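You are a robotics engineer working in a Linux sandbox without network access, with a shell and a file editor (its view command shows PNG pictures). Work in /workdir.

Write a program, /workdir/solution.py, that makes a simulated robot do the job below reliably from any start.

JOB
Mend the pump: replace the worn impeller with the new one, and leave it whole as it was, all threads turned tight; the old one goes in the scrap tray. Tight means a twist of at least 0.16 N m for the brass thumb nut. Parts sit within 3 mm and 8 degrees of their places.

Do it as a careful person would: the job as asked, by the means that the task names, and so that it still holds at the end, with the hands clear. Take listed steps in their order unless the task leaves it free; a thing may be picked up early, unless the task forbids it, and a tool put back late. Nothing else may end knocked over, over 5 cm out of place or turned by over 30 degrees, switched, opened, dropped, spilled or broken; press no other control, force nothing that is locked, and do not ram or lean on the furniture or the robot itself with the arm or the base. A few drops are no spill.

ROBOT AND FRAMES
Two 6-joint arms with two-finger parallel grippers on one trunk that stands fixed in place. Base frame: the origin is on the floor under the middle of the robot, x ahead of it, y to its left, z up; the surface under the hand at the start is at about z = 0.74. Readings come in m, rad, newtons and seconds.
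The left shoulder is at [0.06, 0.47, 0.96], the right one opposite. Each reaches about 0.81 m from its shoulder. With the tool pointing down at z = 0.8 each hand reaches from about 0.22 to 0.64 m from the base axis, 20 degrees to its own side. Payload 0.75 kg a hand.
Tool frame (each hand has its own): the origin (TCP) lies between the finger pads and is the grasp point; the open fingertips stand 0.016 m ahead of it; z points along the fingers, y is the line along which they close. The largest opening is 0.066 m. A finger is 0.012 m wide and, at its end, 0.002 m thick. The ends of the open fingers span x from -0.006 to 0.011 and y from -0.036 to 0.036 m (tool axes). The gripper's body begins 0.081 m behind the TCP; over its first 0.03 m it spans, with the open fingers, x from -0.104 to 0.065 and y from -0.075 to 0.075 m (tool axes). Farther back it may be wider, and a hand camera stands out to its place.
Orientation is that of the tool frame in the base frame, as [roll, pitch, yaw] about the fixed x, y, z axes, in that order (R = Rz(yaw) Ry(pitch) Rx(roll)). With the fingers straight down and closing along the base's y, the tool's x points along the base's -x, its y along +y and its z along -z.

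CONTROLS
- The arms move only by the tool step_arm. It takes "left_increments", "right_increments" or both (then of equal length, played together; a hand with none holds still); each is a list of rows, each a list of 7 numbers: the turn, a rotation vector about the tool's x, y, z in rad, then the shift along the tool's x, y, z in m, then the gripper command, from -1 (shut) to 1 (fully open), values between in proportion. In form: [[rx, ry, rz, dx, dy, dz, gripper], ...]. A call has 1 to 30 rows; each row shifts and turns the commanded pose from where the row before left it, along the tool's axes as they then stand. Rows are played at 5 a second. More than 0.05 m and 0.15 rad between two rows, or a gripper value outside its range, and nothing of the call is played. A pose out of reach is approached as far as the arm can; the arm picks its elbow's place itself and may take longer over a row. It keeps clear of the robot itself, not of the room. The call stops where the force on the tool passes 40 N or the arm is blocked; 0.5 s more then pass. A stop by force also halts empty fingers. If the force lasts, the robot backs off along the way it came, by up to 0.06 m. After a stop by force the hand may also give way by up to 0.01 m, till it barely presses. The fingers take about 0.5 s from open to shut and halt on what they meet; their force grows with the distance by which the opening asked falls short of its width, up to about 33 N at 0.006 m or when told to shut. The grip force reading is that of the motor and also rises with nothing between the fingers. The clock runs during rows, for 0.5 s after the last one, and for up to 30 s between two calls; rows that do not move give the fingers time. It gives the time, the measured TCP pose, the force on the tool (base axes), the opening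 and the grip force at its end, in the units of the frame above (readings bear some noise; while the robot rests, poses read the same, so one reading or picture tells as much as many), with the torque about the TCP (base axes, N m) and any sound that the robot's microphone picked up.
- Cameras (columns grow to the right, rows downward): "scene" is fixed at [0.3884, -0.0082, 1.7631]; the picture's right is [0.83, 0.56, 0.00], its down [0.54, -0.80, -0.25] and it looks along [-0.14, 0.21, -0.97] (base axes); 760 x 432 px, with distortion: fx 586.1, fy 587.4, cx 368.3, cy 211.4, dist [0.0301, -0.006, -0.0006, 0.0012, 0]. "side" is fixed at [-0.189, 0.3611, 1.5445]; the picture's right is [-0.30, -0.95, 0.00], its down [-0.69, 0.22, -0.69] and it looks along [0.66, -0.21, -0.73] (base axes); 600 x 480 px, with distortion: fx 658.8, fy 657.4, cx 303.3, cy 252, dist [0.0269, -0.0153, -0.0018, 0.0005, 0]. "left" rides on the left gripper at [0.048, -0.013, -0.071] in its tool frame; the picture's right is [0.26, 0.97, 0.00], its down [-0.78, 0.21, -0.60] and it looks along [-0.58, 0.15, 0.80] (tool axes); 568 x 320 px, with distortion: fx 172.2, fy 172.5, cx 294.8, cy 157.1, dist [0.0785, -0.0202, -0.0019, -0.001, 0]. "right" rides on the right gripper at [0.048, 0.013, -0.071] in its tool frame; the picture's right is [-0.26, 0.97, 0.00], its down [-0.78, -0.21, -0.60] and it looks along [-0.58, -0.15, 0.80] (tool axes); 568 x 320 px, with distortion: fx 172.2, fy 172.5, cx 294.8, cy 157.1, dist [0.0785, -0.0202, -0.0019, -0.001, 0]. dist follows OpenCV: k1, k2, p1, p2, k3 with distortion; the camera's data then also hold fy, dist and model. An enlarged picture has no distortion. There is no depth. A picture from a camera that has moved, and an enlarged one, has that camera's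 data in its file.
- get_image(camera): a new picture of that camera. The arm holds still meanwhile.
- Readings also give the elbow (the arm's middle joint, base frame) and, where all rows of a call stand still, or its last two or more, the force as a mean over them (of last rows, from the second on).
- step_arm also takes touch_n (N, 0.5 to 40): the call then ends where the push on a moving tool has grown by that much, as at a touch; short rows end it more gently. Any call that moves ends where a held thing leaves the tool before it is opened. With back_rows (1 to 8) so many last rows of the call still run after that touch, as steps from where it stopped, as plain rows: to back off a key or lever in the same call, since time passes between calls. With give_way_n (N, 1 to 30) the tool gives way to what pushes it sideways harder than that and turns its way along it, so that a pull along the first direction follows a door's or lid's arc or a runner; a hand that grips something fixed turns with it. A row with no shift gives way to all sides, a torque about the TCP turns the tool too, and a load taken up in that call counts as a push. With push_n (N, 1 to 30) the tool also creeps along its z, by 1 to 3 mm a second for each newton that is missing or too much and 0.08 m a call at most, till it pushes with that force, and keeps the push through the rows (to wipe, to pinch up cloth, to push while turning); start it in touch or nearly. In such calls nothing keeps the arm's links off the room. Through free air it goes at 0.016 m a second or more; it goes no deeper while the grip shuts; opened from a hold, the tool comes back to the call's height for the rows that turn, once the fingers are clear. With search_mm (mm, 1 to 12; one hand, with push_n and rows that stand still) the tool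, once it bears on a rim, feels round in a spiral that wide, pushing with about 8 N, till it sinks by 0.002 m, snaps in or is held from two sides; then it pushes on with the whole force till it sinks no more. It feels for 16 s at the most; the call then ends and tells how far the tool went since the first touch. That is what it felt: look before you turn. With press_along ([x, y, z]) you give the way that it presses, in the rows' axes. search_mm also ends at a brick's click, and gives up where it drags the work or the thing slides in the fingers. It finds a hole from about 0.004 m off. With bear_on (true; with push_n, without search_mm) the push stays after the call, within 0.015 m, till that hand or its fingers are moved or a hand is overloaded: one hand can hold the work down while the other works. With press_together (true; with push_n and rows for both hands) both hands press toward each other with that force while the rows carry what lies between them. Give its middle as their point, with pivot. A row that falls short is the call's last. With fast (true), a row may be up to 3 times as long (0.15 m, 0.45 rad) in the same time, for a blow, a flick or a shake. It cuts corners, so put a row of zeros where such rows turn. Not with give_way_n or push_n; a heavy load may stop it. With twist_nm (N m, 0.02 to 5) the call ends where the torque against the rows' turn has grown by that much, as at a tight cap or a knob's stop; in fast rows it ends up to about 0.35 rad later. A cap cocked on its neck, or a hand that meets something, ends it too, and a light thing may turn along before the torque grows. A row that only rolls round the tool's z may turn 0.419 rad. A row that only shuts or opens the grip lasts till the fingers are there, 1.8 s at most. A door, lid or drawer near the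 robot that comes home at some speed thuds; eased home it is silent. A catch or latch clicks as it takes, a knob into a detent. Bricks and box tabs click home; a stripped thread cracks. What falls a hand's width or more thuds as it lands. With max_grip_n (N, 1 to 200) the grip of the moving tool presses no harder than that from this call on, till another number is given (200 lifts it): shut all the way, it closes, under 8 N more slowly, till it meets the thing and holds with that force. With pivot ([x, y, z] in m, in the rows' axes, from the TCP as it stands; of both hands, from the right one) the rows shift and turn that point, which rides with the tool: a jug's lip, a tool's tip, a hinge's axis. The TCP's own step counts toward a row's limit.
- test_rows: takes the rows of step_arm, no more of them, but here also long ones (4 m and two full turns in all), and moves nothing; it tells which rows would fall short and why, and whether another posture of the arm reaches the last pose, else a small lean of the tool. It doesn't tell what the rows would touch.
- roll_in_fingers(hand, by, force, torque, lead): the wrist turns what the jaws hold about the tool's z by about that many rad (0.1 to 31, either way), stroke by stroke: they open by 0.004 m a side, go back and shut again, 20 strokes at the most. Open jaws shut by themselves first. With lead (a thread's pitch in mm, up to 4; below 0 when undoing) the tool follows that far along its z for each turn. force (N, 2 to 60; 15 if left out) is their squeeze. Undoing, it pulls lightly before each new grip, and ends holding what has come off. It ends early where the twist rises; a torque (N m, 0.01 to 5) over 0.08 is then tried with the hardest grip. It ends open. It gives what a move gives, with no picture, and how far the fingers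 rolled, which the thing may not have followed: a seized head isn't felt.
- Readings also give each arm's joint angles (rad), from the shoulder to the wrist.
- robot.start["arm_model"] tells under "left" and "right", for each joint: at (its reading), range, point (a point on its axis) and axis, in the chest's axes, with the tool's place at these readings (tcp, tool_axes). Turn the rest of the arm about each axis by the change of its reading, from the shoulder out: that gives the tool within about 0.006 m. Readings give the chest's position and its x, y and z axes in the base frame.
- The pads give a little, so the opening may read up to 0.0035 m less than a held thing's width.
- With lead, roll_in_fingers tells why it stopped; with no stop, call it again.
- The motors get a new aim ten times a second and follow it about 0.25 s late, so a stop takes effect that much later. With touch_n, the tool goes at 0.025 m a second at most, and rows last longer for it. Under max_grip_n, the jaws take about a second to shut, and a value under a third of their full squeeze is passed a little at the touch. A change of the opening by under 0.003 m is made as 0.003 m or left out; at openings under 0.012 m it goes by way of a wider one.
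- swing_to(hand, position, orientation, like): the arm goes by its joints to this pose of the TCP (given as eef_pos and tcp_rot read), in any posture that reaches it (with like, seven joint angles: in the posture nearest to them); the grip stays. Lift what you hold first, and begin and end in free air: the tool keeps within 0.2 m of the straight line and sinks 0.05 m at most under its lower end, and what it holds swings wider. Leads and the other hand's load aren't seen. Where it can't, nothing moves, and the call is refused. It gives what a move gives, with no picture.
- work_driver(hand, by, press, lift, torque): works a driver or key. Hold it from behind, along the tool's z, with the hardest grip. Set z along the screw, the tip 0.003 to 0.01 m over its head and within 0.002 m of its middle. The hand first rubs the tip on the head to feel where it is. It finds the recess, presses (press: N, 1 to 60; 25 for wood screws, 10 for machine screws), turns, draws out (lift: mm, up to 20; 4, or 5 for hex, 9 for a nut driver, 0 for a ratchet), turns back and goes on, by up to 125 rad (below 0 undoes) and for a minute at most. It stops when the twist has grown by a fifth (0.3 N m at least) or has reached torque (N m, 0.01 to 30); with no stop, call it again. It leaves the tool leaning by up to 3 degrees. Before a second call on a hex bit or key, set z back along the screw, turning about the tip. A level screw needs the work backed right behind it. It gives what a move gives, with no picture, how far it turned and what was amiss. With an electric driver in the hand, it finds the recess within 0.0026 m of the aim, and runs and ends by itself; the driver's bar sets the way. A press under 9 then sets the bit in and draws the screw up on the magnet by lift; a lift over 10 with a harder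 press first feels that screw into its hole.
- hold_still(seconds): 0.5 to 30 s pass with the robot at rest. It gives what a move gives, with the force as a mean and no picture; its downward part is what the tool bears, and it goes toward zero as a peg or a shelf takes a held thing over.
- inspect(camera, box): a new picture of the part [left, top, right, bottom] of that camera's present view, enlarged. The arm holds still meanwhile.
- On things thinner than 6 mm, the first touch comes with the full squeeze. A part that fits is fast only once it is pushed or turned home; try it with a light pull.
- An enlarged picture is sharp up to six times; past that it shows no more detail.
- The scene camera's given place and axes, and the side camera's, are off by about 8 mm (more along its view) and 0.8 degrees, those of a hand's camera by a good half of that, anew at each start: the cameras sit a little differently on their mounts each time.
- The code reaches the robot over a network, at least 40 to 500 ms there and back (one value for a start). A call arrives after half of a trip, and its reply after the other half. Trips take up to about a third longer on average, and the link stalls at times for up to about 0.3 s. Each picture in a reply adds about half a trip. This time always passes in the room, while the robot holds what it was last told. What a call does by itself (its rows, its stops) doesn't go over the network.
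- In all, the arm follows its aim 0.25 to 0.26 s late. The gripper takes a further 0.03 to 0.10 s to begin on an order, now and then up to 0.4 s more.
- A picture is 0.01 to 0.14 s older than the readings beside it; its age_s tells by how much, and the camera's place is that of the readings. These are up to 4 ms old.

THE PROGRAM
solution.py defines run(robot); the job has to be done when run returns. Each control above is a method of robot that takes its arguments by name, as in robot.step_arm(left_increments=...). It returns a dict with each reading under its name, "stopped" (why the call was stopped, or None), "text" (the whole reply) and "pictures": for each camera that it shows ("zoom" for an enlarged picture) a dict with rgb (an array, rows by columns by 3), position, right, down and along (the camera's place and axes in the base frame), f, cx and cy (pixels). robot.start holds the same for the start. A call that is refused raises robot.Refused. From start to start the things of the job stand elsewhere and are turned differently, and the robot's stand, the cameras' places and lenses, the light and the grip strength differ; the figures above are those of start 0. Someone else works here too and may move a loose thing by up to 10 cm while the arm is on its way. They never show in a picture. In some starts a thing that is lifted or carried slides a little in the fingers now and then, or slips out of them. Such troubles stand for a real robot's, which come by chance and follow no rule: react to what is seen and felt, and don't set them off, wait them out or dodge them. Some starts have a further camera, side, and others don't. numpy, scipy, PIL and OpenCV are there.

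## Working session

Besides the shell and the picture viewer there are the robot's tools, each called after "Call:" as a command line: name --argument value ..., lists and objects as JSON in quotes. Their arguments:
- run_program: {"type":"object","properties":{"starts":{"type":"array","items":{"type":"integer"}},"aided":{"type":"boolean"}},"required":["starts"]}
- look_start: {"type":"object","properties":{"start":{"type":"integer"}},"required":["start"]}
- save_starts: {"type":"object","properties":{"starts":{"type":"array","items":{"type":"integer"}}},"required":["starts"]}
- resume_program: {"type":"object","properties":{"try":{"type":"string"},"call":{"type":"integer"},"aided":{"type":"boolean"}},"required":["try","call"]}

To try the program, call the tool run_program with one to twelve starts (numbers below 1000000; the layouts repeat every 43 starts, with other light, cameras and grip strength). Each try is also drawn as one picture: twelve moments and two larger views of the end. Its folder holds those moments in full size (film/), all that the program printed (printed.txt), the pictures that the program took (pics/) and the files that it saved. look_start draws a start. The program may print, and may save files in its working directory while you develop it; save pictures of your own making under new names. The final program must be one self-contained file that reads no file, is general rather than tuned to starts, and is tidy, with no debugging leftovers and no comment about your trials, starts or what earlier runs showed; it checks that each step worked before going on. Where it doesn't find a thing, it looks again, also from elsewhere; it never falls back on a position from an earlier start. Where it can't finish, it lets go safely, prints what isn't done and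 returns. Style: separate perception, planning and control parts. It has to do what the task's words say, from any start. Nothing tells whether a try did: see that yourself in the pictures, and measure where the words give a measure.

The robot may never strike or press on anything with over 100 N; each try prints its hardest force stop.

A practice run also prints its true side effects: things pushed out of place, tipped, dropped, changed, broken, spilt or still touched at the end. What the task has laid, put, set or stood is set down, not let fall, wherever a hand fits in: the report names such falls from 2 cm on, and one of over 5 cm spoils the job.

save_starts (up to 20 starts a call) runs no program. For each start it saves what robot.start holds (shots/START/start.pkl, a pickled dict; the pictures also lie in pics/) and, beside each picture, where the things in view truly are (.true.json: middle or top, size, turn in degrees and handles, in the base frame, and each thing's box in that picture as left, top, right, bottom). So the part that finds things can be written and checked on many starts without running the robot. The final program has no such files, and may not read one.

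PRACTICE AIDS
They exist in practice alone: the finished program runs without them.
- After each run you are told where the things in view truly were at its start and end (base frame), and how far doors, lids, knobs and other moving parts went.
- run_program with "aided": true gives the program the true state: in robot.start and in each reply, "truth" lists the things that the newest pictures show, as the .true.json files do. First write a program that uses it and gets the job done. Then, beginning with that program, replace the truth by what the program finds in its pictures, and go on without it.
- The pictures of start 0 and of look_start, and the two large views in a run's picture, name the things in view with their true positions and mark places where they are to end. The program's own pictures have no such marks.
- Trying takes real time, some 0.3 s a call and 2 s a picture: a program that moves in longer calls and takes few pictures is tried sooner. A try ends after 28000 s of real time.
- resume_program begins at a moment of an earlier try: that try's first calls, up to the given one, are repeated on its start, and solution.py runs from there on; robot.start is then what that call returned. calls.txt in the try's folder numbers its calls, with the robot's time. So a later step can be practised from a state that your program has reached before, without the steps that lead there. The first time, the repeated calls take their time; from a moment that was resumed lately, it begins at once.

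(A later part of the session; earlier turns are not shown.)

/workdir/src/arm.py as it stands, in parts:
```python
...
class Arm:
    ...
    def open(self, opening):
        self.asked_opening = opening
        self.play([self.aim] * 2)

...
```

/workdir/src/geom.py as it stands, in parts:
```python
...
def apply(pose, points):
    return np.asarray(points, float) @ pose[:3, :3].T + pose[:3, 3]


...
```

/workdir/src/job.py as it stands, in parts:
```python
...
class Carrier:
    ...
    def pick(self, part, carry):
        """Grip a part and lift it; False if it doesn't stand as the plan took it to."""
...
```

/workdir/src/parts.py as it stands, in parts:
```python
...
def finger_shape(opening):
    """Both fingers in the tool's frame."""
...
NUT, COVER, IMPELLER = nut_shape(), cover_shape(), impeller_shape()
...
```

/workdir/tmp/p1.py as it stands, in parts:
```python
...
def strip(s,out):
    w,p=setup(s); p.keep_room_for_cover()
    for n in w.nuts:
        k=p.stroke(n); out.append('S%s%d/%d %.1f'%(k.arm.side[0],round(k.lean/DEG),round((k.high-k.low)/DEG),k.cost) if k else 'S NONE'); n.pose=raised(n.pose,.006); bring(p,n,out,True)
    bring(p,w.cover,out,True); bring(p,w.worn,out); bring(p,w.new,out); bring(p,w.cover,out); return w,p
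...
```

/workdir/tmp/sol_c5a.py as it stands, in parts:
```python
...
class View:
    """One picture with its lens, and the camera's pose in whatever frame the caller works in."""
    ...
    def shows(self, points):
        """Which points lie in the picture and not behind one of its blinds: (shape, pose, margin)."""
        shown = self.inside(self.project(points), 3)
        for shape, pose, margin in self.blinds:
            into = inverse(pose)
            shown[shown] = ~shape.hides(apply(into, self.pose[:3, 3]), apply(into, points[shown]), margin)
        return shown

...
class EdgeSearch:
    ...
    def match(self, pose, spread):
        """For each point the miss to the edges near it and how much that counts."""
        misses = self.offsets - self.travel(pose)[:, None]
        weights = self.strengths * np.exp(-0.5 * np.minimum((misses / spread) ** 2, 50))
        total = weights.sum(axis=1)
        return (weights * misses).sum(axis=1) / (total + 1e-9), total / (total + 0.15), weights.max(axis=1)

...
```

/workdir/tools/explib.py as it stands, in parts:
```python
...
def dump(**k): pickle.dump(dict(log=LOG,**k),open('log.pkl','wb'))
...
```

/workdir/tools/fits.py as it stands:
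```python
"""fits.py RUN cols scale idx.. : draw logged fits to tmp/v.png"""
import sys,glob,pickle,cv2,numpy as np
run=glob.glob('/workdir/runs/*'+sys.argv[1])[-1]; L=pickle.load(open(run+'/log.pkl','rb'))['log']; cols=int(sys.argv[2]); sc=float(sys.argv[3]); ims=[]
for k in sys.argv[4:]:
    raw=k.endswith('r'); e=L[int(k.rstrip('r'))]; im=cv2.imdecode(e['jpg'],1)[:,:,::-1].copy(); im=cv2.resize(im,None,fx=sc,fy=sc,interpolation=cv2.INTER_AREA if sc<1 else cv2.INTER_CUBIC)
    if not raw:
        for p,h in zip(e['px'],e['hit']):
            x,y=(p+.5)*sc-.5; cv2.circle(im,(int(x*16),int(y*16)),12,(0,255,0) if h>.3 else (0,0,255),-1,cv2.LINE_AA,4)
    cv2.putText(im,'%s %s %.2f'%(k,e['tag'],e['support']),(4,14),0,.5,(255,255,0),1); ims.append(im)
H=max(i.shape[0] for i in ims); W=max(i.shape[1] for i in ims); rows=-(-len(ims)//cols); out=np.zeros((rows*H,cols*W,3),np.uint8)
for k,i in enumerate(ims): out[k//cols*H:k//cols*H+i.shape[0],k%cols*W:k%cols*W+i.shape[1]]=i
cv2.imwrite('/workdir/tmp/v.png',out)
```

```bash
cd /workdir; sed -n 1304,1560p runs/030_start36/log.txt | grep -v "^ *fit\|travel\|^ *\. \|> stow" | cut -c1-170 | head -70; echo ......; sed -n 1927,2060p runs/030_start36/log.txt | grep -v "travel\|^ *\. \|> stow" | cut -c1-170 | head -60
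```

```text
   SOUND DROP cover from [454. 188. 903.] r 75 [([0.36, 0.26, 0.768], 134)]
   !! set_down Mishap dropped
  !! deliver Mishap dropped
 !! bring Mishap dropped
> back_off  #614
> find  cover #617
 > seek scene  cover [0.454 0.188 0.74 ] 0.15 #630
 < seek None 64s
 > seek scene  cover [0.445 0.113 0.844] 0.07 #637
 < seek None 57s
 > seek left  cover [0.454 0.188 0.74 ] 0.15 #646
 < seek None 39s
 > seek left  cover [0.454 0.188 0.74 ] 0.15 #656
 < seek None 45s
 > seek right  cover [0.454 0.188 0.74 ] 0.15 #669
 < seek None 40s
 > seek right  cover [0.454 0.188 0.74 ] 0.15 #678
 < seek None 35s
 > seek right  cover [0.445 0.113 0.844] 0.07 #687
 < seek None 46s
 > seek right  cover [0.445 0.113 0.844] 0.07 #695
 < seek None 46s
 > seek left  cover [0.445 0.113 0.844] 0.07 #707
 < seek None 45s
 > seek left  cover [0.445 0.113 0.844] 0.07 #716
 < seek None 48s
 > seek scene  cover [0.704 0.188 0.74 ] 0.15 #725
 < seek None 47s
 > seek scene  cover [0.579 0.404 0.74 ] 0.15 #732
 < seek None 53s
 > seek scene  cover [0.329 0.404 0.74 ] 0.15 #739
 < seek None 50s
 > seek scene  cover [0.204 0.188 0.74 ] 0.15 #746
 < seek None 47s
 > seek scene  cover [ 0.329 -0.029  0.74 ] 0.15 #753
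 < seek None 52s
 > seek scene  cover [ 0.579 -0.029  0.74 ] 0.15 #760
 < seek None 47s
 > seek left  cover [0.704 0.188 0.74 ] 0.15 #769
 < seek None 37s
 > seek right  cover [0.704 0.188 0.74 ] 0.15 #781
 < seek None 36s
 > seek left  cover [0.579 0.404 0.74 ] 0.15 #793
 < seek None 43s
 > seek left  cover [0.329 0.404 0.74 ] 0.15 #802
 < seek None 44s
 > seek left  cover [0.204 0.188 0.74 ] 0.15 #811
 < seek 0.63 [215.3 150.3 796.1 y28 t120.2] 38s
 > second_look  cover [215.3 150.3 796.1 y28 t120.2] #818
 < second_look 0.56 [213.8 155.9 784.2 y-8 t113.4] 28s
< find None 997s
> bring  cover True #830
STEP 7 lay the worn impeller in the tray #830
> bring  worn impeller #830
 > carry  worn impeller False #830
 < carry Carry(4.246 right [-2.0 -3.4 34.4 y60 t140.0] 0.0176 True None) 
......
STEP 10 fit the cover #1016
> bring  cover #1016
 > righting  cover #1016
 < righting Carry(11.85 left [60.9 -1.3 10.0 y172 t105.0] 0.02 False None) 
 > pick  cover Carry(11.85 left [60.9 -1.3 10.0 y172 t105.0] 0.02 False None) #1016
  > locate  left cover 0.018 3.142 #1019
   fit 561 cover sup 0.26 n 528 m 0.31  [207.2 150.4 784.0 y-140 t108.7] moved [-2.2 -3.9 -0.2  4.   4.7  2.6]
   !! locate Mishap the cover is not where it was
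  !! pick Mishap the cover is not where it was
 !! bring Mishap the cover is not where it was
> back_off  #1020
> find  cover #1023
 > seek scene  cover [0.214 0.156 0.74 ] 0.15 #1026
  fit 562 cover sup 0.23 n 819 m 0.23  [180.6 143.8 801.7 y154 t79.3] moved [-1.3  0.6  0.6  0.5  1.4 -0.3]
  fit 563 cover sup 0.24 n 856 m 0.24  [177.7 176.6 801.0 y50 t77.1] moved [ 0.4  0.2 -0.1  0.2 -0.9  1. ]
  fit 564 cover sup 0.23 n 874 m 0.23  [180.0 219.1 801.0 y34 t78.7] moved [-0.4  0.4 -0.   1.2  1.   0.6]
  fit 565 cover sup 0.23 n 882 m 0.23  [183.3 23.1 800.7 y-87 t77.4] moved [-0.1  0.8 -0.3  5.4  0.3 -0.5]
  fit 566 cover sup 0.24 n 889 m 0.24  [181.0 111.2 800.8 y38 t77.2] moved [ 0.6 -0.2 -0.2 -0.4 -0.9 -0.6]
  fit 567 cover sup 0.23 n 837 m 0.23  [182.4 285.7 799.8 y-94 t77.6] moved [ 0.5 -0.9 -1.2 -0.2 -0.4 -0.6]
 < seek None 49s
 > seek left  cover [0.214 0.156 0.74 ] 0.15 #1036
  fit 568 cover sup 0.27 n 493 m 0.32  [331.5 218.8 794.7 y15 t124.1] moved [ 2.2  0.6  0.4 -1.5  6.9 -1.9]
  fit 569 cover sup 0.19 n 1065 m 0.19  [291.0 258.2 803.8 y-38 t123.4] moved [ 0.1 -0.1 -0.4  1.3  1.   1. ]
  fit 570 cover sup 0.22 n 688 m 0.25  [343.6 128.0 795.7 y169 t127.0] moved [ 2.  -0.1  1.5 -0.2 -2.  -1.6]
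  fit 571 cover sup 0.24 n 501 m 0.26  [180.9 95.4 800.4 y-74 t76.7] moved [ 0.9  0.4 -0.  -0.3 -1.3  0.3]
  fit 572 cover sup 0.26 n 478 m 0.29  [180.9 64.0 800.4 y-86 t76.7] moved [ 0.9 -0.8  0.1  0.3 -1.3 -0.1]
  fit 573 cover sup 0.24 n 1037 m 0.24  [205.9 58.5 801.5 y98 t77.3] moved [-3.2  2.5  3.2 -1.3 -0.6  5.3]
 < seek None 41s
 > seek left  cover [0.214 0.156 0.74 ] 0.15 #1045
  fit 574 cover sup 0.35 n 981 m 0.35  [242.2 148.8 781.0 y169 t38.6] moved [  0.9   0.9   0.6   7.3  -1.2 -15. ]
  fit 575 cover sup 0.34 n 1011 m 0.34  [256.9 85.4 793.2 y5 t50.1] moved [-0.4 -0.2 -1.   0.7  2.1 -3.6]
  fit 576 cover sup 0.28 n 704 m 0.28  [242.0 116.0 777.7 y-175 t42.6] moved [ 2.2 -4.7 -2.7 -2.5 -3.2  3.1]
  fit 577 cover sup 0.37 n 1059 m 0.37  [265.2 127.0 794.8 y109 t50.8] moved [ 1.   0.2  0.8 -4.3  1.2  4. ]
  fit 578 cover sup 0.26 n 434 m 0.29  [255.5 219.3 791.0 y125 t50.9] moved [ 4.2 -0.7 -3.2 -5.6 -0.  -2.3]
  fit 579 cover sup 0.22 n 565 m 0.24  [221.1 178.2 784.9 y-34 t125.5] moved [-1.5  1.8  0.2  1.2  0.8  0.3]
 < seek None 46s
 > seek right  cover [0.214 0.156 0.74 ] 0.15 #1058
  fit 580 cover sup 0.28 n 579 m 0.30  [347.1 88.2 786.0 y129 t123.7] moved [-0.5 -2.6  1.3 -2.2  0.5 -5. ]
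  fit 581 cover sup 0.04 n 132 m 0.29  [120.6 206.8 800.7 y-8 t76.3] moved [-0.8  0.2 -0.4  0.3 -1.7 -0.2]
  fit 582 cover sup 0.30 n 511 m 0.32  [331.9 116.7 785.1 y-74 t123.0] moved [-0.7  0.2  0.4  0.4  2.3  0.7]
  fit 583 cover sup 0.18 n 1025 m 0.19  [194.3 135.8 812.6 y131 t119.2] moved [ 1.8 -3.   2.4  9.5  5.6  4. ]
  fit 584 cover sup 0.32 n 817 m 0.33  [316.6 71.2 774.9 y-138 t42.7] moved [ 0.7 -1.4 -2.1 -4.6  1.4  3.3]
  fit 585 cover sup 0.40 n 175 m 0.36  [341.6 142.7 788.8 y-170 t126.7] moved [ 0.4  0.7 -1.2  1.8  0.9 -0.5]
 < seek None 44s
 > seek right  cover [0.214 0.156 0.74 ] 0.15 #1067
  fit 586 cover sup 0.18 n 747 m 0.18  [205.7 158.4 787.1 y-68 t124.6] moved [ 1.6 -1.6  2.4  7.2 -0.4 -4.9]
  fit 587 cover sup 0.20 n 746 m 0.20  [205.3 164.4 786.1 y-69 t125.4] moved [ 1.3 -1.7  1.4  7.8  0.4 -5.3]
  fit 588 cover sup 0.24 n 824 m 0.24  [199.9 194.8 783.9 y-66 t131.6] moved [-4.1  1.6 -0.8  6.7  6.9 -0.6]
  fit 589 cover sup 0.24 n 736 m 0.24  [204.5 131.3 785.4 y-56 t125.5] moved [ 0.4 -3.1  0.7  1.4  0.5 -0.5]
  fit 590 cover sup 0.36 n 1188 m 0.36  [200.9 238.5 782.3 y-66 t131.8] moved [-3.2  4.5 -2.4  2.   6.8 -1.3]
  fit 591 cover sup 0.25 n 767 m 0.25  [203.3 102.3 786.0 y-52 t127.2] moved [-0.7 -1.8  1.3  0.8  2.2  0.7]
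 < seek None 45s
 > seek scene  cover [0.464 0.156 0.74 ] 0.15 #1077
  fit 592 cover sup 0.46 n 1071 m 0.46  [360.6 284.3 792.1 y-162 t128.5] moved [ 0.4  0.5 -2.1  1.5  3.2  1.8]
  fit 593 cover sup 0.61 n 846 m 0.58  [365.6 78.9 801.1 y-146 t75.0] moved [ 0.6 -1.   0.7 -0.3 -3.  -0.6]
  fit 594 cover sup 0.32 n 978 m 0.32  [362.4 269.3 808.8 y-146 t126.4] moved [ 0.   0.8 -1.4 -2.4  0.5 -1.2]
  fit 595 cover sup 0.32 n 956 m 0.32  [367.1 279.2 794.0 y-140 t177.8] moved [ 0.4  1.4 -2.  -0.9 -2.  -0.9]
  fit 596 cover sup 0.27 n 440 m 0.30  [436.9 41.9 787.0 y-71 t79.8] moved [ 0.9 -0.5  0.1 -1.8 -0.1 -1. ]
  fit 597 cover sup 0.38 n 944 m 0.38  [355.7 291.4 778.5 y33 t77.1] moved [ 0.5  0.2 -0.5  0.  -1.4 -0.3]
 < seek 0.61 [365.6 78.9 801.1 y-146 t75.0] 45s
```

```bash
cd /workdir; sed -n 1745,2420p runs/030_start49/log.txt | grep -v "^ *fit\|travel\|^ *\. \|> stow" | cut -c1-150 | head -90
```

```text
   SOUND DROP new impeller from [402. 110. 898.] r 0 [([0.595, 0.172, 0.754], 0)]
   !! slide_on Mishap dropped
  !! deliver Mishap dropped
 !! bring Mishap dropped
> back_off  #858
> find  new impeller #861
 > seek scene  new impeller [0.404 0.109 0.74 ] 0.15 #874
 < seek 0.72 [328.5 108.9 768.0 y-12 t73.2] 20s
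 > second_look  new impeller [328.5 108.9 768.0 y-12 t73.2] #881
 > seek side  new impeller [0.404 0.109 0.74 ] 0.15 #899
 < seek None 16s
 > seek scene  new impeller [0.402 0.109 0.844] 0.07 #906
 < seek None 22s
 > seek side  new impeller [0.402 0.109 0.844] 0.07 #913
 < seek 0.55 [369.3 135.0 904.8 y-87 t139.0] 19s
 > second_look  new impeller [369.3 135.0 904.8 y-87 t139.0] #920
 > seek right  new impeller [0.404 0.109 0.74 ] 0.15 #935
 < seek None 9s
 > seek right  new impeller [0.404 0.109 0.74 ] 0.15 #944
 < seek None 14s
 > seek left  new impeller [0.404 0.109 0.74 ] 0.15 #956
 < seek None 9s
 > seek left  new impeller [0.404 0.109 0.74 ] 0.15 #966
 < seek None 10s
 > seek left  new impeller [0.402 0.109 0.844] 0.07 #975
 < seek 0.75 [400.3 133.2 885.8 y13 t177.4] 17s
 > second_look  new impeller [400.3 133.2 885.8 y13 t177.4] #982
 < second_look 0.61 [399.0 131.6 878.5 y-7 t172.4] 
< find None 147s
> bring  new impeller #984
 > righting  new impeller #984
 < righting Carry(36.65 left [-3.0 7.6 -4.2 y-69 t30.0] 0.0548 False None) 
 > pick  new impeller Carry(36.65 left [-3.0 7.6 -4.2 y-69 t30.0] 0.0548 False None) #984
  > locate  left new impeller 0.018 3.142 #986
 < pick False 
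 > righting  new impeller #987
 < righting Carry(36.53 left [-1.3 1.6 -7.7 y129 t30.0] 0.0548 False None) 
 > pick  new impeller Carry(36.53 left [-1.3 1.6 -7.7 y129 t30.0] 0.0548 False None) #987
  > locate  left new impeller 0.018 3.142 #990
 < pick False 
 > righting  new impeller #991
 < righting Carry(36.45 left [-0.7 2.0 -7.7 y110 t30.0] 0.0548 False None) 
 > pick  new impeller Carry(36.45 left [-0.7 2.0 -7.7 y110 t30.0] 0.0548 False None) #991
  > locate  left new impeller 0.018 3.142 #993
  > come_down  left new impeller [-0.7 2.0 -7.7 y110 t30.0] #994
   > locate  left new impeller #1001
    !! locate Mishap the new impeller is not where it was
   !! come_down Mishap the new impeller is not where it was
  !! pick Mishap the new impeller is not where it was
 !! bring Mishap the new impeller is not where it was
> back_off  #1002
> find  new impeller #1005
 > seek scene  new impeller [0.406 0.124 0.74 ] 0.15 #1018
 < seek 0.70 [328.7 110.1 767.8 y122 t73.2] 17s
 > second_look  new impeller [328.7 110.1 767.8 y122 t73.2] #1025
 > seek side  new impeller [0.406 0.124 0.74 ] 0.15 #1043
 < seek None 15s
 > seek scene  new impeller [0.402 0.109 0.844] 0.07 #1050
 < seek None 21s
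 > seek side  new impeller [0.402 0.109 0.844] 0.07 #1057
 < seek 0.56 [369.4 135.2 904.8 y-85 t141.5] 21s
 > second_look  new impeller [369.4 135.2 904.8 y-85 t141.5] #1064
 > seek right  new impeller [0.406 0.124 0.74 ] 0.15 #1080
 < seek None 10s
 > seek right  new impeller [0.406 0.124 0.74 ] 0.15 #1089
 < seek None 12s
 > seek left  new impeller [0.406 0.124 0.74 ] 0.15 #1101
 < seek None 10s
 > seek left  new impeller [0.406 0.124 0.74 ] 0.15 #1111
 < seek None 10s
 > seek left  new impeller [0.402 0.109 0.844] 0.07 #1121
 < seek 0.71 [378.1 107.0 884.7 y31 t179.5] 17s
 > second_look  new impeller [378.1 107.0 884.7 y31 t179.5] #1128
 < second_look 0.65 [378.6 107.4 879.0 y31 t175.9] 
< find None 145s
> bring  new impeller #1130
 > righting  new impeller #1130
 < righting Carry(36.65 left [1.2 0.3 -7.8 y13 t25.0] 0.0548 False None) 
 > pick  new impeller Carry(36.65 left [1.2 0.3 -7.8 y13 t25.0] 0.0548 False None) #1130
  > locate  left new impeller 0.018 3.142 #1132
 < pick False 
 > righting  new impeller #1133
 < righting Carry(36.79 left [1.2 0.2 -7.8 y9 t25.0] 0.0548 False None) 
 > pick  new impeller Carry(36.79 left [1.2 0.2 -7.8 y9 t25.0] 0.0548 False None) #1133
  > locate  left new impeller 0.018 3.142 #1135
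  > come_down  left new impeller [1.2 0.2 -7.8 y9 t25.0] #1136
   > locate  left new impeller #1142
    !! locate Mishap the new impeller is not where it was
   !! come_down Mishap the new impeller is not where it was
  !! pick Mishap the new impeller is not where it was
```

```bash
cd /workdir; sed -n 1411,2400p runs/030_start50/log.txt | grep -v "^ *fit\|travel\|^ *\. \|> stow\|seek None" | cut -c1-150 | head -60; echo =====; sed -n 599,1000p runs/030_start51/log.txt | grep -v "^ *fit\|travel\|^ *\. \|> stow\|seek None" | cut -c1-150 | head -20
```

```text
   SOUND DROP new impeller from [395. 115. 885.] r 17 [([0.541, 0.348, 0.757], 135)]
   !! slide_on Mishap dropped
  !! deliver Mishap dropped
 !! bring Mishap dropped
> back_off  #663
> find  new impeller #666
 > seek scene  new impeller [0.395 0.116 0.74 ] 0.15 #678
 < seek 0.69 [312.9 101.4 767.6 y-96 t74.5] 24s
 > second_look  new impeller [312.9 101.4 767.6 y-96 t74.5] #685
 > seek side  new impeller [0.395 0.116 0.74 ] 0.15 #704
 > seek scene  new impeller [0.386 0.101 0.844] 0.07 #711
 < seek 0.58 [362.4 93.1 907.6 y42 t138.0] 27s
 > second_look  new impeller [362.4 93.1 907.6 y42 t138.0] #718
 > seek side  new impeller [0.386 0.101 0.844] 0.07 #734
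 < seek 0.56 [394.6 55.3 905.4 y87 t132.3] 24s
 > second_look  new impeller [394.6 55.3 905.4 y87 t132.3] #741
 > seek right  new impeller [0.395 0.116 0.74 ] 0.15 #757
 > seek right  new impeller [0.395 0.116 0.74 ] 0.15 #766
 > seek left  new impeller [0.395 0.116 0.74 ] 0.15 #778
 > seek left  new impeller [0.395 0.116 0.74 ] 0.15 #787
 > seek left  new impeller [0.386 0.101 0.844] 0.07 #796
 < seek 0.82 [369.4 108.4 889.4 y8 t179.8] 23s
 > second_look  new impeller [369.4 108.4 889.4 y8 t179.8] #803
 < second_look 0.82 [368.2 104.1 883.0 y26 t179.0] 
< find None 183s
> bring  new impeller #805
 > righting  new impeller #805
 < righting Carry(36.84 left [-7.3 1.9 -4.9 y-14 t25.0] 0.0548 False None) 
 > pick  new impeller Carry(36.84 left [-7.3 1.9 -4.9 y-14 t25.0] 0.0548 False None) #805
  > locate  left new impeller 0.018 3.142 #807
 < pick False 
 > righting  new impeller #808
 < righting Carry(36.76 left [1.2 0.1 -7.8 y3 t25.0] 0.0548 False None) 
 > pick  new impeller Carry(36.76 left [1.2 0.1 -7.8 y3 t25.0] 0.0548 False None) #808
  > locate  left new impeller 0.018 3.142 #810
 < pick False 
 > righting  new impeller #811
 < righting Carry(36.81 left [-7.0 2.7 -4.9 y-21 t25.0] 0.0548 False None) 
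 > pick  new impeller Carry(36.81 left [-7.0 2.7 -4.9 y-21 t25.0] 0.0548 False None) #811
  > locate  left new impeller 0.018 3.142 #813
 < pick False 
 > righting  new impeller #814
 < righting Carry(37.18 left [-1.3 -5.9 -6.0 y77 t15.0] 0.0548 False None) 
 > pick  new impeller Carry(37.18 left [-1.3 -5.9 -6.0 y77 t15.0] 0.0548 False None) #814
  > locate  left new impeller 0.018 3.142 #816
 < pick False 
 > righting  new impeller #817
 < righting Carry(36.92 left [0.1 0.2 -7.9 y57 t20.0] 0.0548 False None) 
 > pick  new impeller Carry(36.92 left [0.1 0.2 -7.9 y57 t20.0] 0.0548 False None) #817
  > locate  left new impeller 0.018 3.142 #819
 < pick False 
 > righting  new impeller #820
 < righting Carry(36.94 left [0.1 0.2 -7.9 y62 t20.0] 0.0548 False None) 
 > pick  new impeller Carry(36.94 left [0.1 0.2 -7.9 y62 t20.0] 0.0548 False None) #820
  > locate  left new impeller 0.018 3.142 #822
  > come_down  left new impeller [0.1 0.2 -7.9 y62 t20.0] #823
   > locate  left new impeller #829
    !! locate Mishap the new impeller is not where it was
   !! come_down Mishap the new impeller is not where it was
  !! pick Mishap the new impeller is not where it was
=====
    SOUND DROP far nut from [416. 172. 888.] r 45 [([0.512, 0.451, 0.75], 78), ([0.357, 0.197, 0.868], 0), ([0.357, 0.103, 0.868], 0)]
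    !! set_down Mishap dropped
   !! deliver Mishap dropped
  !! bring Mishap dropped
 !! take_off Mishap dropped
> back_off  #227
> find  far nut #230
 > seek scene  far nut [0.416 0.172 0.74 ] 0.15 #242
 < seek 0.56 [532.7 228.1 744.3 y-1 t36.1] 32s
 > second_look  far nut [532.7 228.1 744.3 y-1 t36.1] #249
   truth new impeller (0.528, 0.145, 0.754) -152.0 0
 < second_look None 19s
 > seek side  far nut [0.416 0.172 0.74 ] 0.15 #268
 > seek scene  far nut [0.375 0.153 0.844] 0.07 #275
 < seek 0.79 [347.6 102.1 875.1 y-15 t0.2] 20s
 > second_look  far nut [347.6 102.1 875.1 y-15 t0.0] #282
 < second_look 0.80 [352.2 106.9 853.5 y-8 t0.1] 
< find None 99s
> take_off  far nut #285
 > bring  far nut True #285
```

```bash
cd /workdir; grep -n "fit .* imp sup 0.[6-9]" runs/030_start50/log.txt | cut -c1-130 | awk 'NR%6==1' | head -30; grep -n "fit .* cover sup 0.[4-9]" runs/030_start36/log.txt | cut -c1-130 | head -20
```

```text
31:  fit 8 imp sup 0.75 n 690 m 0.75 bore 0.89 [439.7 262.4 740.9 y-13 t0.2] moved [-0.  -0.5  0.9  0.2  0.  -0.5]
1230:  fit 334 imp sup 0.70 n 462 m 0.63 bore 0.78 [385.8 100.8 884.2 y-1 t0.2] moved [ 0.7  0.9 -1.2 -0.   0.1 -0. ]
1260:  fit 340 imp sup 0.77 n 696 m 0.77 bore 0.30 [390.9 -199.8 746.7 y74 t0.1] moved [-0.3  0.1  0.9  0.   0.   0. ]
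1305:  fit 350 imp sup 0.79 n 422 m 0.64 bore 0.87 [391.7 -199.7 780.3 y29 t0.0] moved [ 0.4  0.1  0.1  0.  -0.2 -0. ]
1377:   fit 367 imp sup 0.77 n 649 m 0.76 bore 0.36 [440.5 262.3 741.0 y32 t0.1] moved [ 0. -0.  0.  0.  0.  0.]
1446:  fit 381 imp sup 0.60 n 445 m 0.55 bore nan [309.4 105.8 778.4 y-72 t70.2] moved [ 1.   1.4  0.3  6.8 -4.4  2.1]
1582:  fit 449 imp sup 0.75 n 278 m 0.75 bore nan [376.8 105.3 870.8 y-41 t177.5] moved [ 0.   0.  -0.1  0.   0.  -3.5]
1607:   fit 460 imp sup 0.91 n 222 m 0.88 bore nan [383.2 100.0 878.9 y-31 t177.3] moved [-0.  -0.  -0.1 -0.   0.  -0. ]
1637:   fit 466 imp sup 0.91 n 243 m 0.91 bore nan [379.9 104.9 875.0 y-26 t179.1] moved [-0.   0.   0.1  0.2  0.2 -1.4]
1691:  fit 475 imp sup 0.68 n 376 m 0.56 bore nan [312.8 100.8 768.0 y-49 t74.4] moved [-0.1  0.   0.5 -0.  -0.   0.1]
1819:  fit 545 imp sup 0.76 n 278 m 0.76 bore nan [376.1 102.5 870.5 y23 t177.6] moved [-0.1 -0.9 -1.5 -0.1  2.4 -5.5]
1826:  fit 552 imp sup 0.62 n 273 m 0.62 bore nan [370.2 103.1 874.3 y0 t138.3] moved [  1.2   0.9  -5.7  -0.2   0.1 -12.1]
1857:   fit 561 imp sup 0.75 n 262 m 0.75 bore nan [372.4 95.6 871.1 y-49 t178.6] moved [ 0.1  0.  -0.2  0.1 -0.1 -1.5]
1887:   fit 567 imp sup 0.76 n 251 m 0.76 bore nan [383.0 97.1 873.8 y-2 t170.2] moved [ 0.  -0.   0.4 -0.1  0.4  0. ]
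2084:  fit 647 imp sup 0.75 n 279 m 0.75 bore nan [377.9 107.7 871.2 y44 t177.5] moved [ 0.2 -0.1 -0.8  0.8  2.4 -2.9]
2091:  fit 654 imp sup 0.83 n 272 m 0.83 bore nan [371.7 112.6 889.5 y-10 t179.6] moved [ 0.1 -0.1 -0.3 -0.1 -0.1 -6.6]
2122:   fit 663 imp sup 0.90 n 230 m 0.90 bore nan [387.6 104.7 878.0 y10 t178.3] moved [ 0.  -0.   0.   0.  -0.  -0.1]
2206:  fit 693 imp sup 0.63 n 295 m 0.63 bore nan [359.3 91.5 915.4 y-7 t138.0] moved [-2.7 -1.4  6.7 -0.1  0.2 -4.5]
2310:  fit 745 imp sup 0.81 n 272 m 0.81 bore nan [371.5 113.1 889.5 y43 t179.8] moved [ 1.4 -2.2 -6.5 -0.1 -0.2 -3.6]
2351:   fit 756 imp sup 0.71 n 244 m 0.71 bore nan [390.6 106.7 872.8 y3 t160.6] moved [ 2.1  0.1 -1.1 -1.6  4.8  0.2]
2518:  fit 830 imp sup 0.66 n 305 m 0.63 bore nan [373.8 84.8 865.1 y11 t179.7] moved [ 3.6  5.5 -6.9  0.3 -0.2 -2.7]
2555:   fit 842 imp sup 0.73 n 248 m 0.71 bore nan [386.4 109.7 858.9 y10 t179.6] moved [ 0.1 -0.8 -3.   1.5 -0.2  0.5]
2616:  fit 850 imp sup 0.67 n 452 m 0.59 bore nan [312.0 106.1 771.1 y-96 t74.5] moved [-0.5 -0.1  2.1  0.  -0.2  0. ]
2762:  fit 924 imp sup 0.76 n 277 m 0.76 bore nan [378.2 107.5 870.9 y-11 t177.4] moved [ 0.   0.  -0.1  0.1 -0.  -3.1]
2786:   fit 934 imp sup 0.90 n 185 m 0.83 bore nan [383.8 100.0 877.8 y41 t170.7] moved [-0.9  0.3 -1.7  1.8 -1.8 -0. ]
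2837:  fit 942 imp sup 0.68 n 372 m 0.56 bore nan [312.9 100.9 767.7 y84 t74.4] moved [-0.1  0.7  0.4  0.  -0.  -0. ]
2983:  fit 1016 imp sup 0.73 n 270 m 0.73 bore nan [372.5 113.6 881.4 y-119 t138.8] moved [ 0.   0.  -0.   0.2 -0.1 -0.8]
2997:  fit 1026 imp sup 0.82 n 269 m 0.82 bore nan [371.6 112.3 883.1 y15 t179.2] moved [-0.2  0.1  0.  -0.4 -0.4 -3.7]
3079:  fit 1058 imp sup 0.64 n 295 m 0.64 bore nan [359.4 91.5 915.1 y-6 t138.5] moved [-2.4 -1.2  6.   0.  -0.  -3.9]
3184:  fit 1111 imp sup 0.61 n 278 m 0.61 bore nan [371.5 112.1 885.4 y-14 t174.6] moved [-0.1  0.1  0.5 -0.2  0.3 -5.8]
1277:   fit 356 cover sup 0.69 n 920 m 0.65  [444.7 113.4 844.2 y0 t0.2] moved [-0.1  0.1  0.2  0.2  0.  -0. ]
1287:    fit 357 cover sup 0.69 n 705 m 0.61  [444.5 113.3 844.0 y0 t0.3] moved [-0.2 -0.1 -0.2  0.   0.3  0. ]
1294:  fit 358 cover sup 0.72 n 701 m 0.63  [445.8 114.1 879.0 y0 t0.5] moved [ 0.2 -0.5 -0.  -0.6  0.  -0.2]
1295:  fit 359 cover sup 0.72 n 701 m 0.63  [445.8 114.1 879.0 y0 t0.5] moved [ 0.2 -0.5 -0.  -0.6  0.  -0.2]
1327:  fit 362 cover sup 0.47 n 1072 m 0.47  [360.5 284.3 792.4 y-162 t128.5] moved [ 0.8  0.6 -1.9  1.1  3.5  1.4]
1332:  fit 367 cover sup 0.43 n 834 m 0.41  [371.9 93.4 799.4 y148 t76.8] moved [ 1.  -0.3  1.2 -0.5 -1.1 -0.4]
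1346:  fit 374 cover sup 0.55 n 1055 m 0.55  [422.5 217.8 785.8 y93 t53.6] moved [ 0.5 -0.5 -1.7  1.5 -3.3 -0.4]
1347:  fit 375 cover sup 0.42 n 765 m 0.40  [474.1 168.4 794.6 y-62 t125.2] moved [-0.6 -0.8 -0.9  1.9  0.1 -2.9]
1380:  fit 393 cover sup 0.41 n 865 m 0.40  [394.5 59.0 801.2 y-108 t77.3] moved [-0.3 -0.9  1.2  0.8 -0.5 -1.5]
1384:  fit 397 cover sup 0.45 n 536 m 0.40  [344.4 197.1 763.7 y-116 t22.3] moved [-2.1 -0.4  0.3  3.7  2.1  5. ]
1400:  fit 405 cover sup 0.45 n 1070 m 0.45  [504.9 63.8 898.8 y31 t176.1] moved [-1.4 -0.7 -1.2 -1.1  3.7 -4.8]
1404:  fit 409 cover sup 0.40 n 1021 m 0.39  [444.9 76.1 900.9 y-7 t178.5] moved [-4.  -0.5  0.9  1.5  0.1  0.7]
1416:  fit 414 cover sup 0.40 n 883 m 0.39  [403.0 120.7 894.0 y99 t23.2] moved [-0.7  0.4 -2.  -2.   2.9 -0.3]
1423:  fit 417 cover sup 0.44 n 1007 m 0.43  [459.2 97.7 900.6 y-95 t174.0] moved [-3.2  3.   0.6  6.  -0.4  4.8]
1424:  fit 418 cover sup 0.42 n 1072 m 0.41  [453.8 111.6 867.6 y62 t23.5] moved [-1.   7.8  1.3 -1.9 -1.7 -1.7]
1425:  fit 419 cover sup 0.44 n 919 m 0.43  [414.8 96.9 898.6 y-42 t176.1] moved [-3.8  0.8 -1.4  3.8  1.2  2.2]
1427:  fit 421 cover sup 0.43 n 1112 m 0.42  [456.7 38.4 911.0 y137 t176.1] moved [-1.2  1.2 -1.   3.3  2.1 -3.3]
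1433:  fit 422 cover sup 0.42 n 1186 m 0.42  [652.3 44.3 791.3 y37 t62.8] moved [-0.2 -1.1 -0.1  0.2 -2.4  1.5]
1434:  fit 423 cover sup 0.44 n 1155 m 0.44  [648.5 60.5 794.9 y29 t64.6] moved [ 0.2 -0.9 -0.1 -4.3  0.1 -2.9]
1451:  fit 434 cover sup 0.45 n 1071 m 0.45  [360.6 284.5 792.0 y-162 t128.4] moved [ 0.5  0.3 -2.2  1.2  3.3  1.3]
```

```bash
cd /workdir; python tools/fits.py 030_start50 3 0.8 8r 334r 340r 367r 381 460 475 693 350r; cp tmp/v.png tmp/v1.png; python tools/fits.py 030_start36 3 0.8 362 362r 374 356r 561 593
```

```text
(no output)
```

View /workdir/tmp/v1.png

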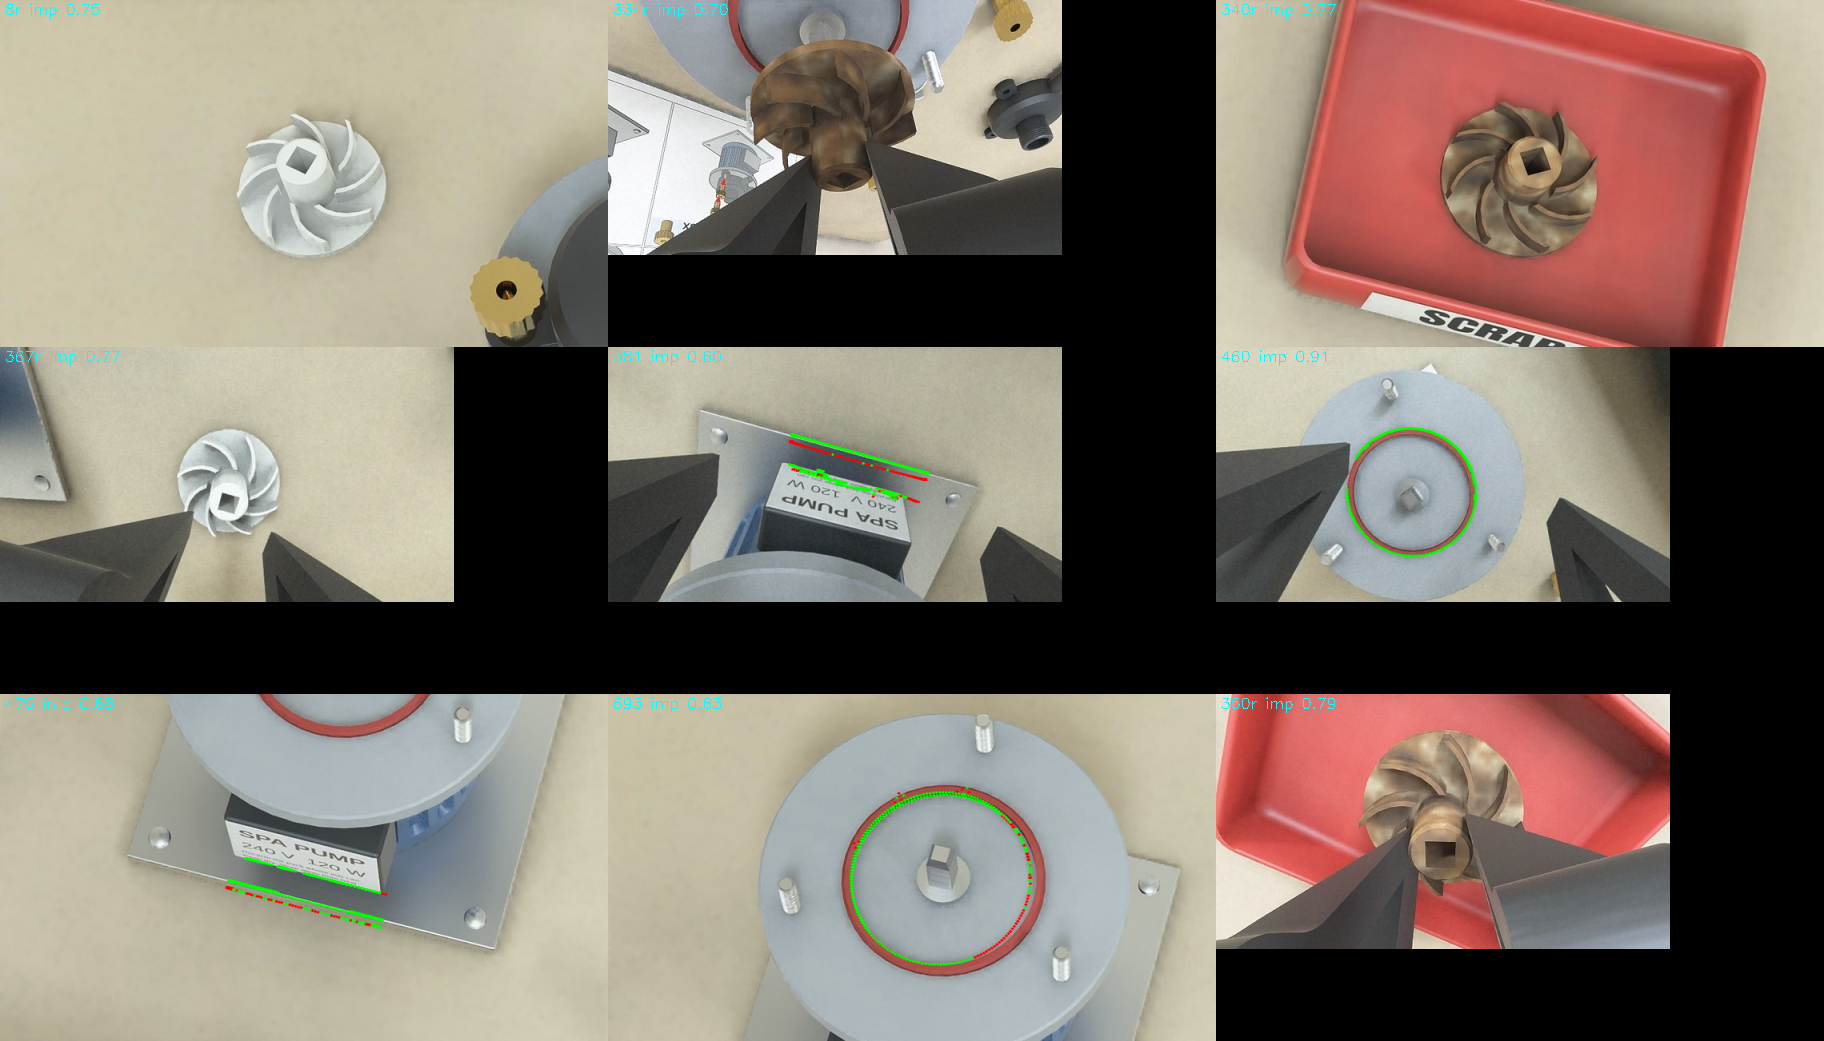

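View /workdir/tmp/v.png

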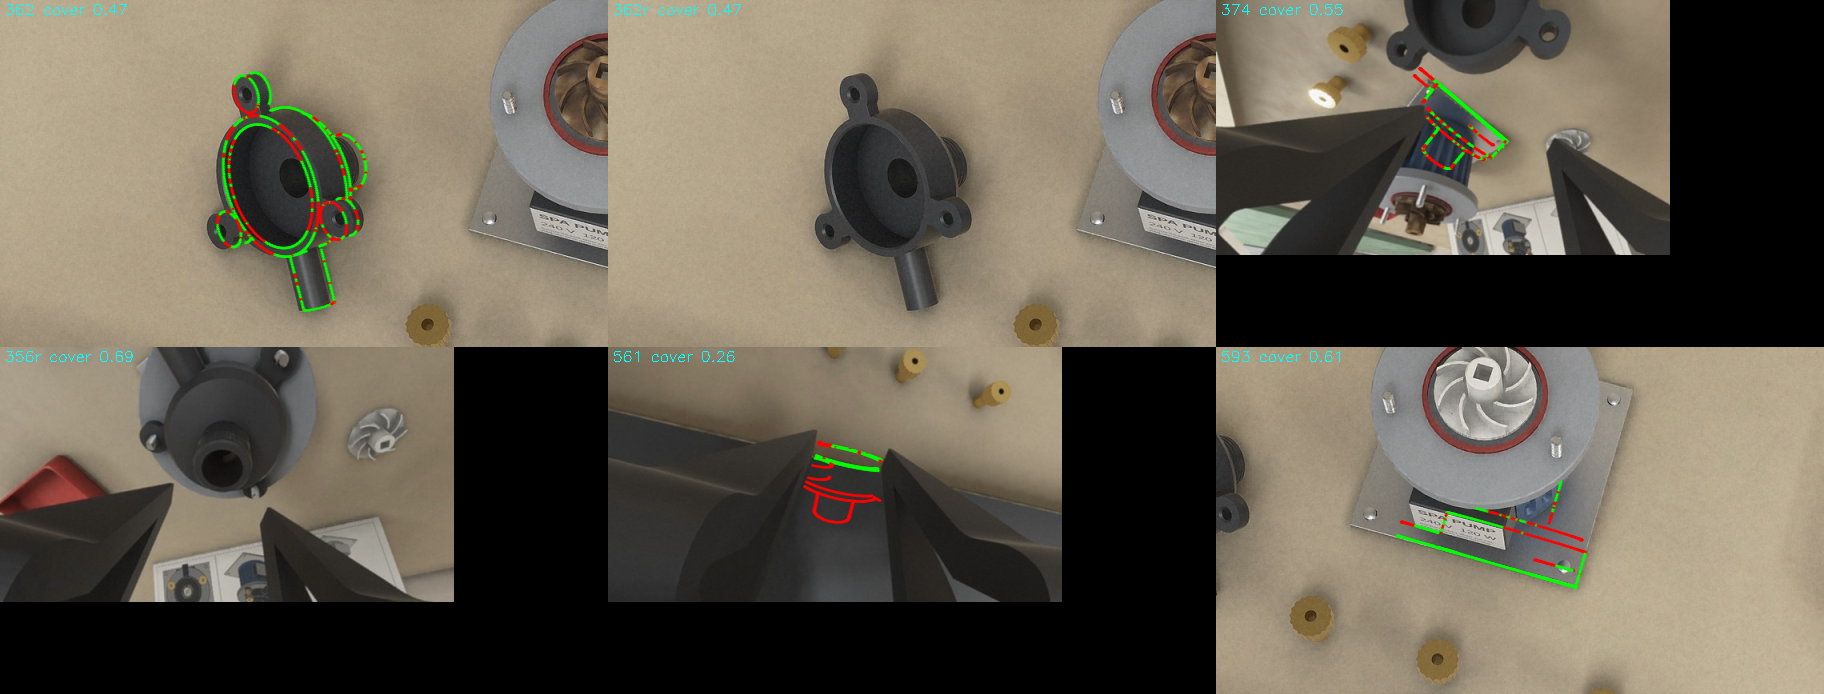

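```bash
cd /workdir; ls runs | tr '\n' ' '; cat > tmp/c1.py <<'E'
import sys,glob,pickle,re; sys.path[:0]=['/workdir/src','/workdir/tools']
from job import *
def fill(shape): return np.vstack([s.corners.mean(0)+k*(s.corners-s.corners.mean(0)) for s in shape.solids for k in (.45,.8)])
SH={'nut':NUT,'cover':COVER,'imp':IMPELLER}
out=[]
for run in sorted(glob.glob('/workdir/runs/02[679]_*')+glob.glob('/workdir/runs/030_*')):
    try: L=pickle.load(open(run+'/log.pkl','rb'))['log']
    except Exception as e: print(run,e); continue
    ctx={}; cur=None
    for l in open(run+'/log.txt'):
        s=l.strip()
        if s.startswith('> locate'): cur=s
        elif s.startswith('>') or s.startswith('<'): cur=None
        m=re.match(r'fit (\d+) ',s)
        if m and cur: ctx[int(m.group(1))]=cur
    last=None; n={}
    for i,e in enumerate(L):
        if e['tag'] not in SH or e['support']<.62: continue
        fixed=e['joints'] is None
        if not fixed and i not in ctx: continue
        if fixed and (i>30 or e['tag']!='imp'): continue
        name=e['tag'] if e['tag']!='imp' else 'worn' if 'worn' in ctx.get(i,'') else 'new'
        key=(name,fixed,ctx.get(i,'x x x').split()[2]); n[key]=n.get(key,0)+1
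        if name=='nut' and n[key]%8!=1: continue
        rgb=cv2.imdecode(e['jpg'],1); v=View(dict(rgb=rgb,f=e['focal'][0],fy=e['focal'][1],cx=e['centre'][0]+.5,cy=e['centre'][1]+.5,dist=e['dist'],position=[0,0,0],right=[1,0,0],down=[0,1,0],along=[0,0,1]),e['pose'])
        if not fixed: v.blinds=[(finger_shape(.03),e['tool'],.004)]
        p=apply(e['fit'],fill(SH[e['tag']])); p=p[v.shows(p)]
        if len(p)<30: continue
        out.append((run[-11:],name,'fixed' if fixed else key[2],v.pick(v.smooth,p),np.median(v.lab.reshape(-1,3)[::50],axis=0)))
pickle.dump(out,open('/workdir/tmp/cols.pkl','wb'))
for name in ('nut','cover','new','worn'):
    M=np.array([np.median(o[3],axis=0) for o in out if o[1]==name]); print(name,len(M)); print(np.percentile(M,[0,2,10,50,90,98,100],axis=0).round(1).T)
    print('chroma',np.percentile(np.hypot(M[:,1],M[:,2]),[0,2,10,50,90,98,100]).round(1),'hue',np.percentile(np.degrees(np.arctan2(M[:,2],M[:,1])),[0,2,10,50,90,98,100]).round())
E
python tmp/c1.py
```

```text
004_start9 005_start7 006_start7 007_start20 007_start7 008_start7 009_start7 010_start7 011_start7 012_start7 013_start7 014_start14 014_start7 015_start7 016_start7 017_start7 018_start7 019_start7 020_start0 020_start1 020_start10 020_start17 020_start18 020_start2 020_start21 020_start3 020_start4 020_start5 020_start6 020_start8 021_start7 022_start7 023_start0 023_start2 023_start31 023_start5 024_start0 025_start1 025_start10 025_start13 025_start17 025_start21 025_start29 025_start3 025_start4 025_start43 025_start48 025_start6 025_start8 026_start0 026_start11 026_start12 026_start13 026_start15 026_start2 026_start21 026_start29 026_start4 026_start43 026_start5 026_start8 027_start16 027_start19 027_start22 027_start23 027_start24 027_start25 027_start26 027_start27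 027_start28 027_start30 027_start32 027_start33 028_start4 029_start34 029_start35 029_start36 029_start37 029_start38 029_start39 029_start40 029_start41 029_start42 029_start44 029_start46 029_start49 030_start34 030_start35 030_start36 030_start38 030_start40 030_start44 030_start45 030_start47 030_start49 030_start50 030_start51 030_start52 nut 334
[[  8.3  11.9  22.1  49.5  65.3  80.7  99.1]
 [-10.9  -1.9  -0.2   1.6   5.4   8.2   9.5]
 [  4.8   7.1  13.5  29.7  38.4  42.8  49.6]]
chroma [ 4.8  7.1 13.6 29.9 38.7 43.4 50.8] hue [ 76.  78.  80.  86.  91.  94. 102.]
cover 476
[[16.  17.  18.6 23.1 28.8 32.  34.8]
 [-1.7 -1.3 -0.8  0.   1.1  1.7  1.8]
 [-2.9 -1.3 -0.9  0.5  2.6  3.   3.7]]
chroma [0.  0.1 0.3 1.1 2.7 3.4 4. ] hue [-180. -175. -161.   58.  122.  178.  180.]
new 466
[[37.8 45.1 48.9 65.1 77.7 84.4 97.7]
 [-4.6 -3.4 -2.9 -1.4  0.5  1.9  7.3]
 [-4.5 -4.5 -2.4  3.   6.4  8.3 13.5]]
chroma [ 1.   1.2  1.9  3.9  6.5  8.4 15.3] hue [-179. -177. -147.   96.  136.  169.  178.]
worn 292
[[16.1 18.3 22.5 34.  51.  64.7 82.3]
 [-0.5  1.9  3.1  5.1  8.1 10.2 12. ]
 [ 5.5  8.8 11.2 15.3 20.5 25.1 28.8]]
chroma [ 5.6  9.1 11.6 16.2 21.7 26.6 31. ] hue [61. 62. 67. 71. 76. 82. 95.]
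```

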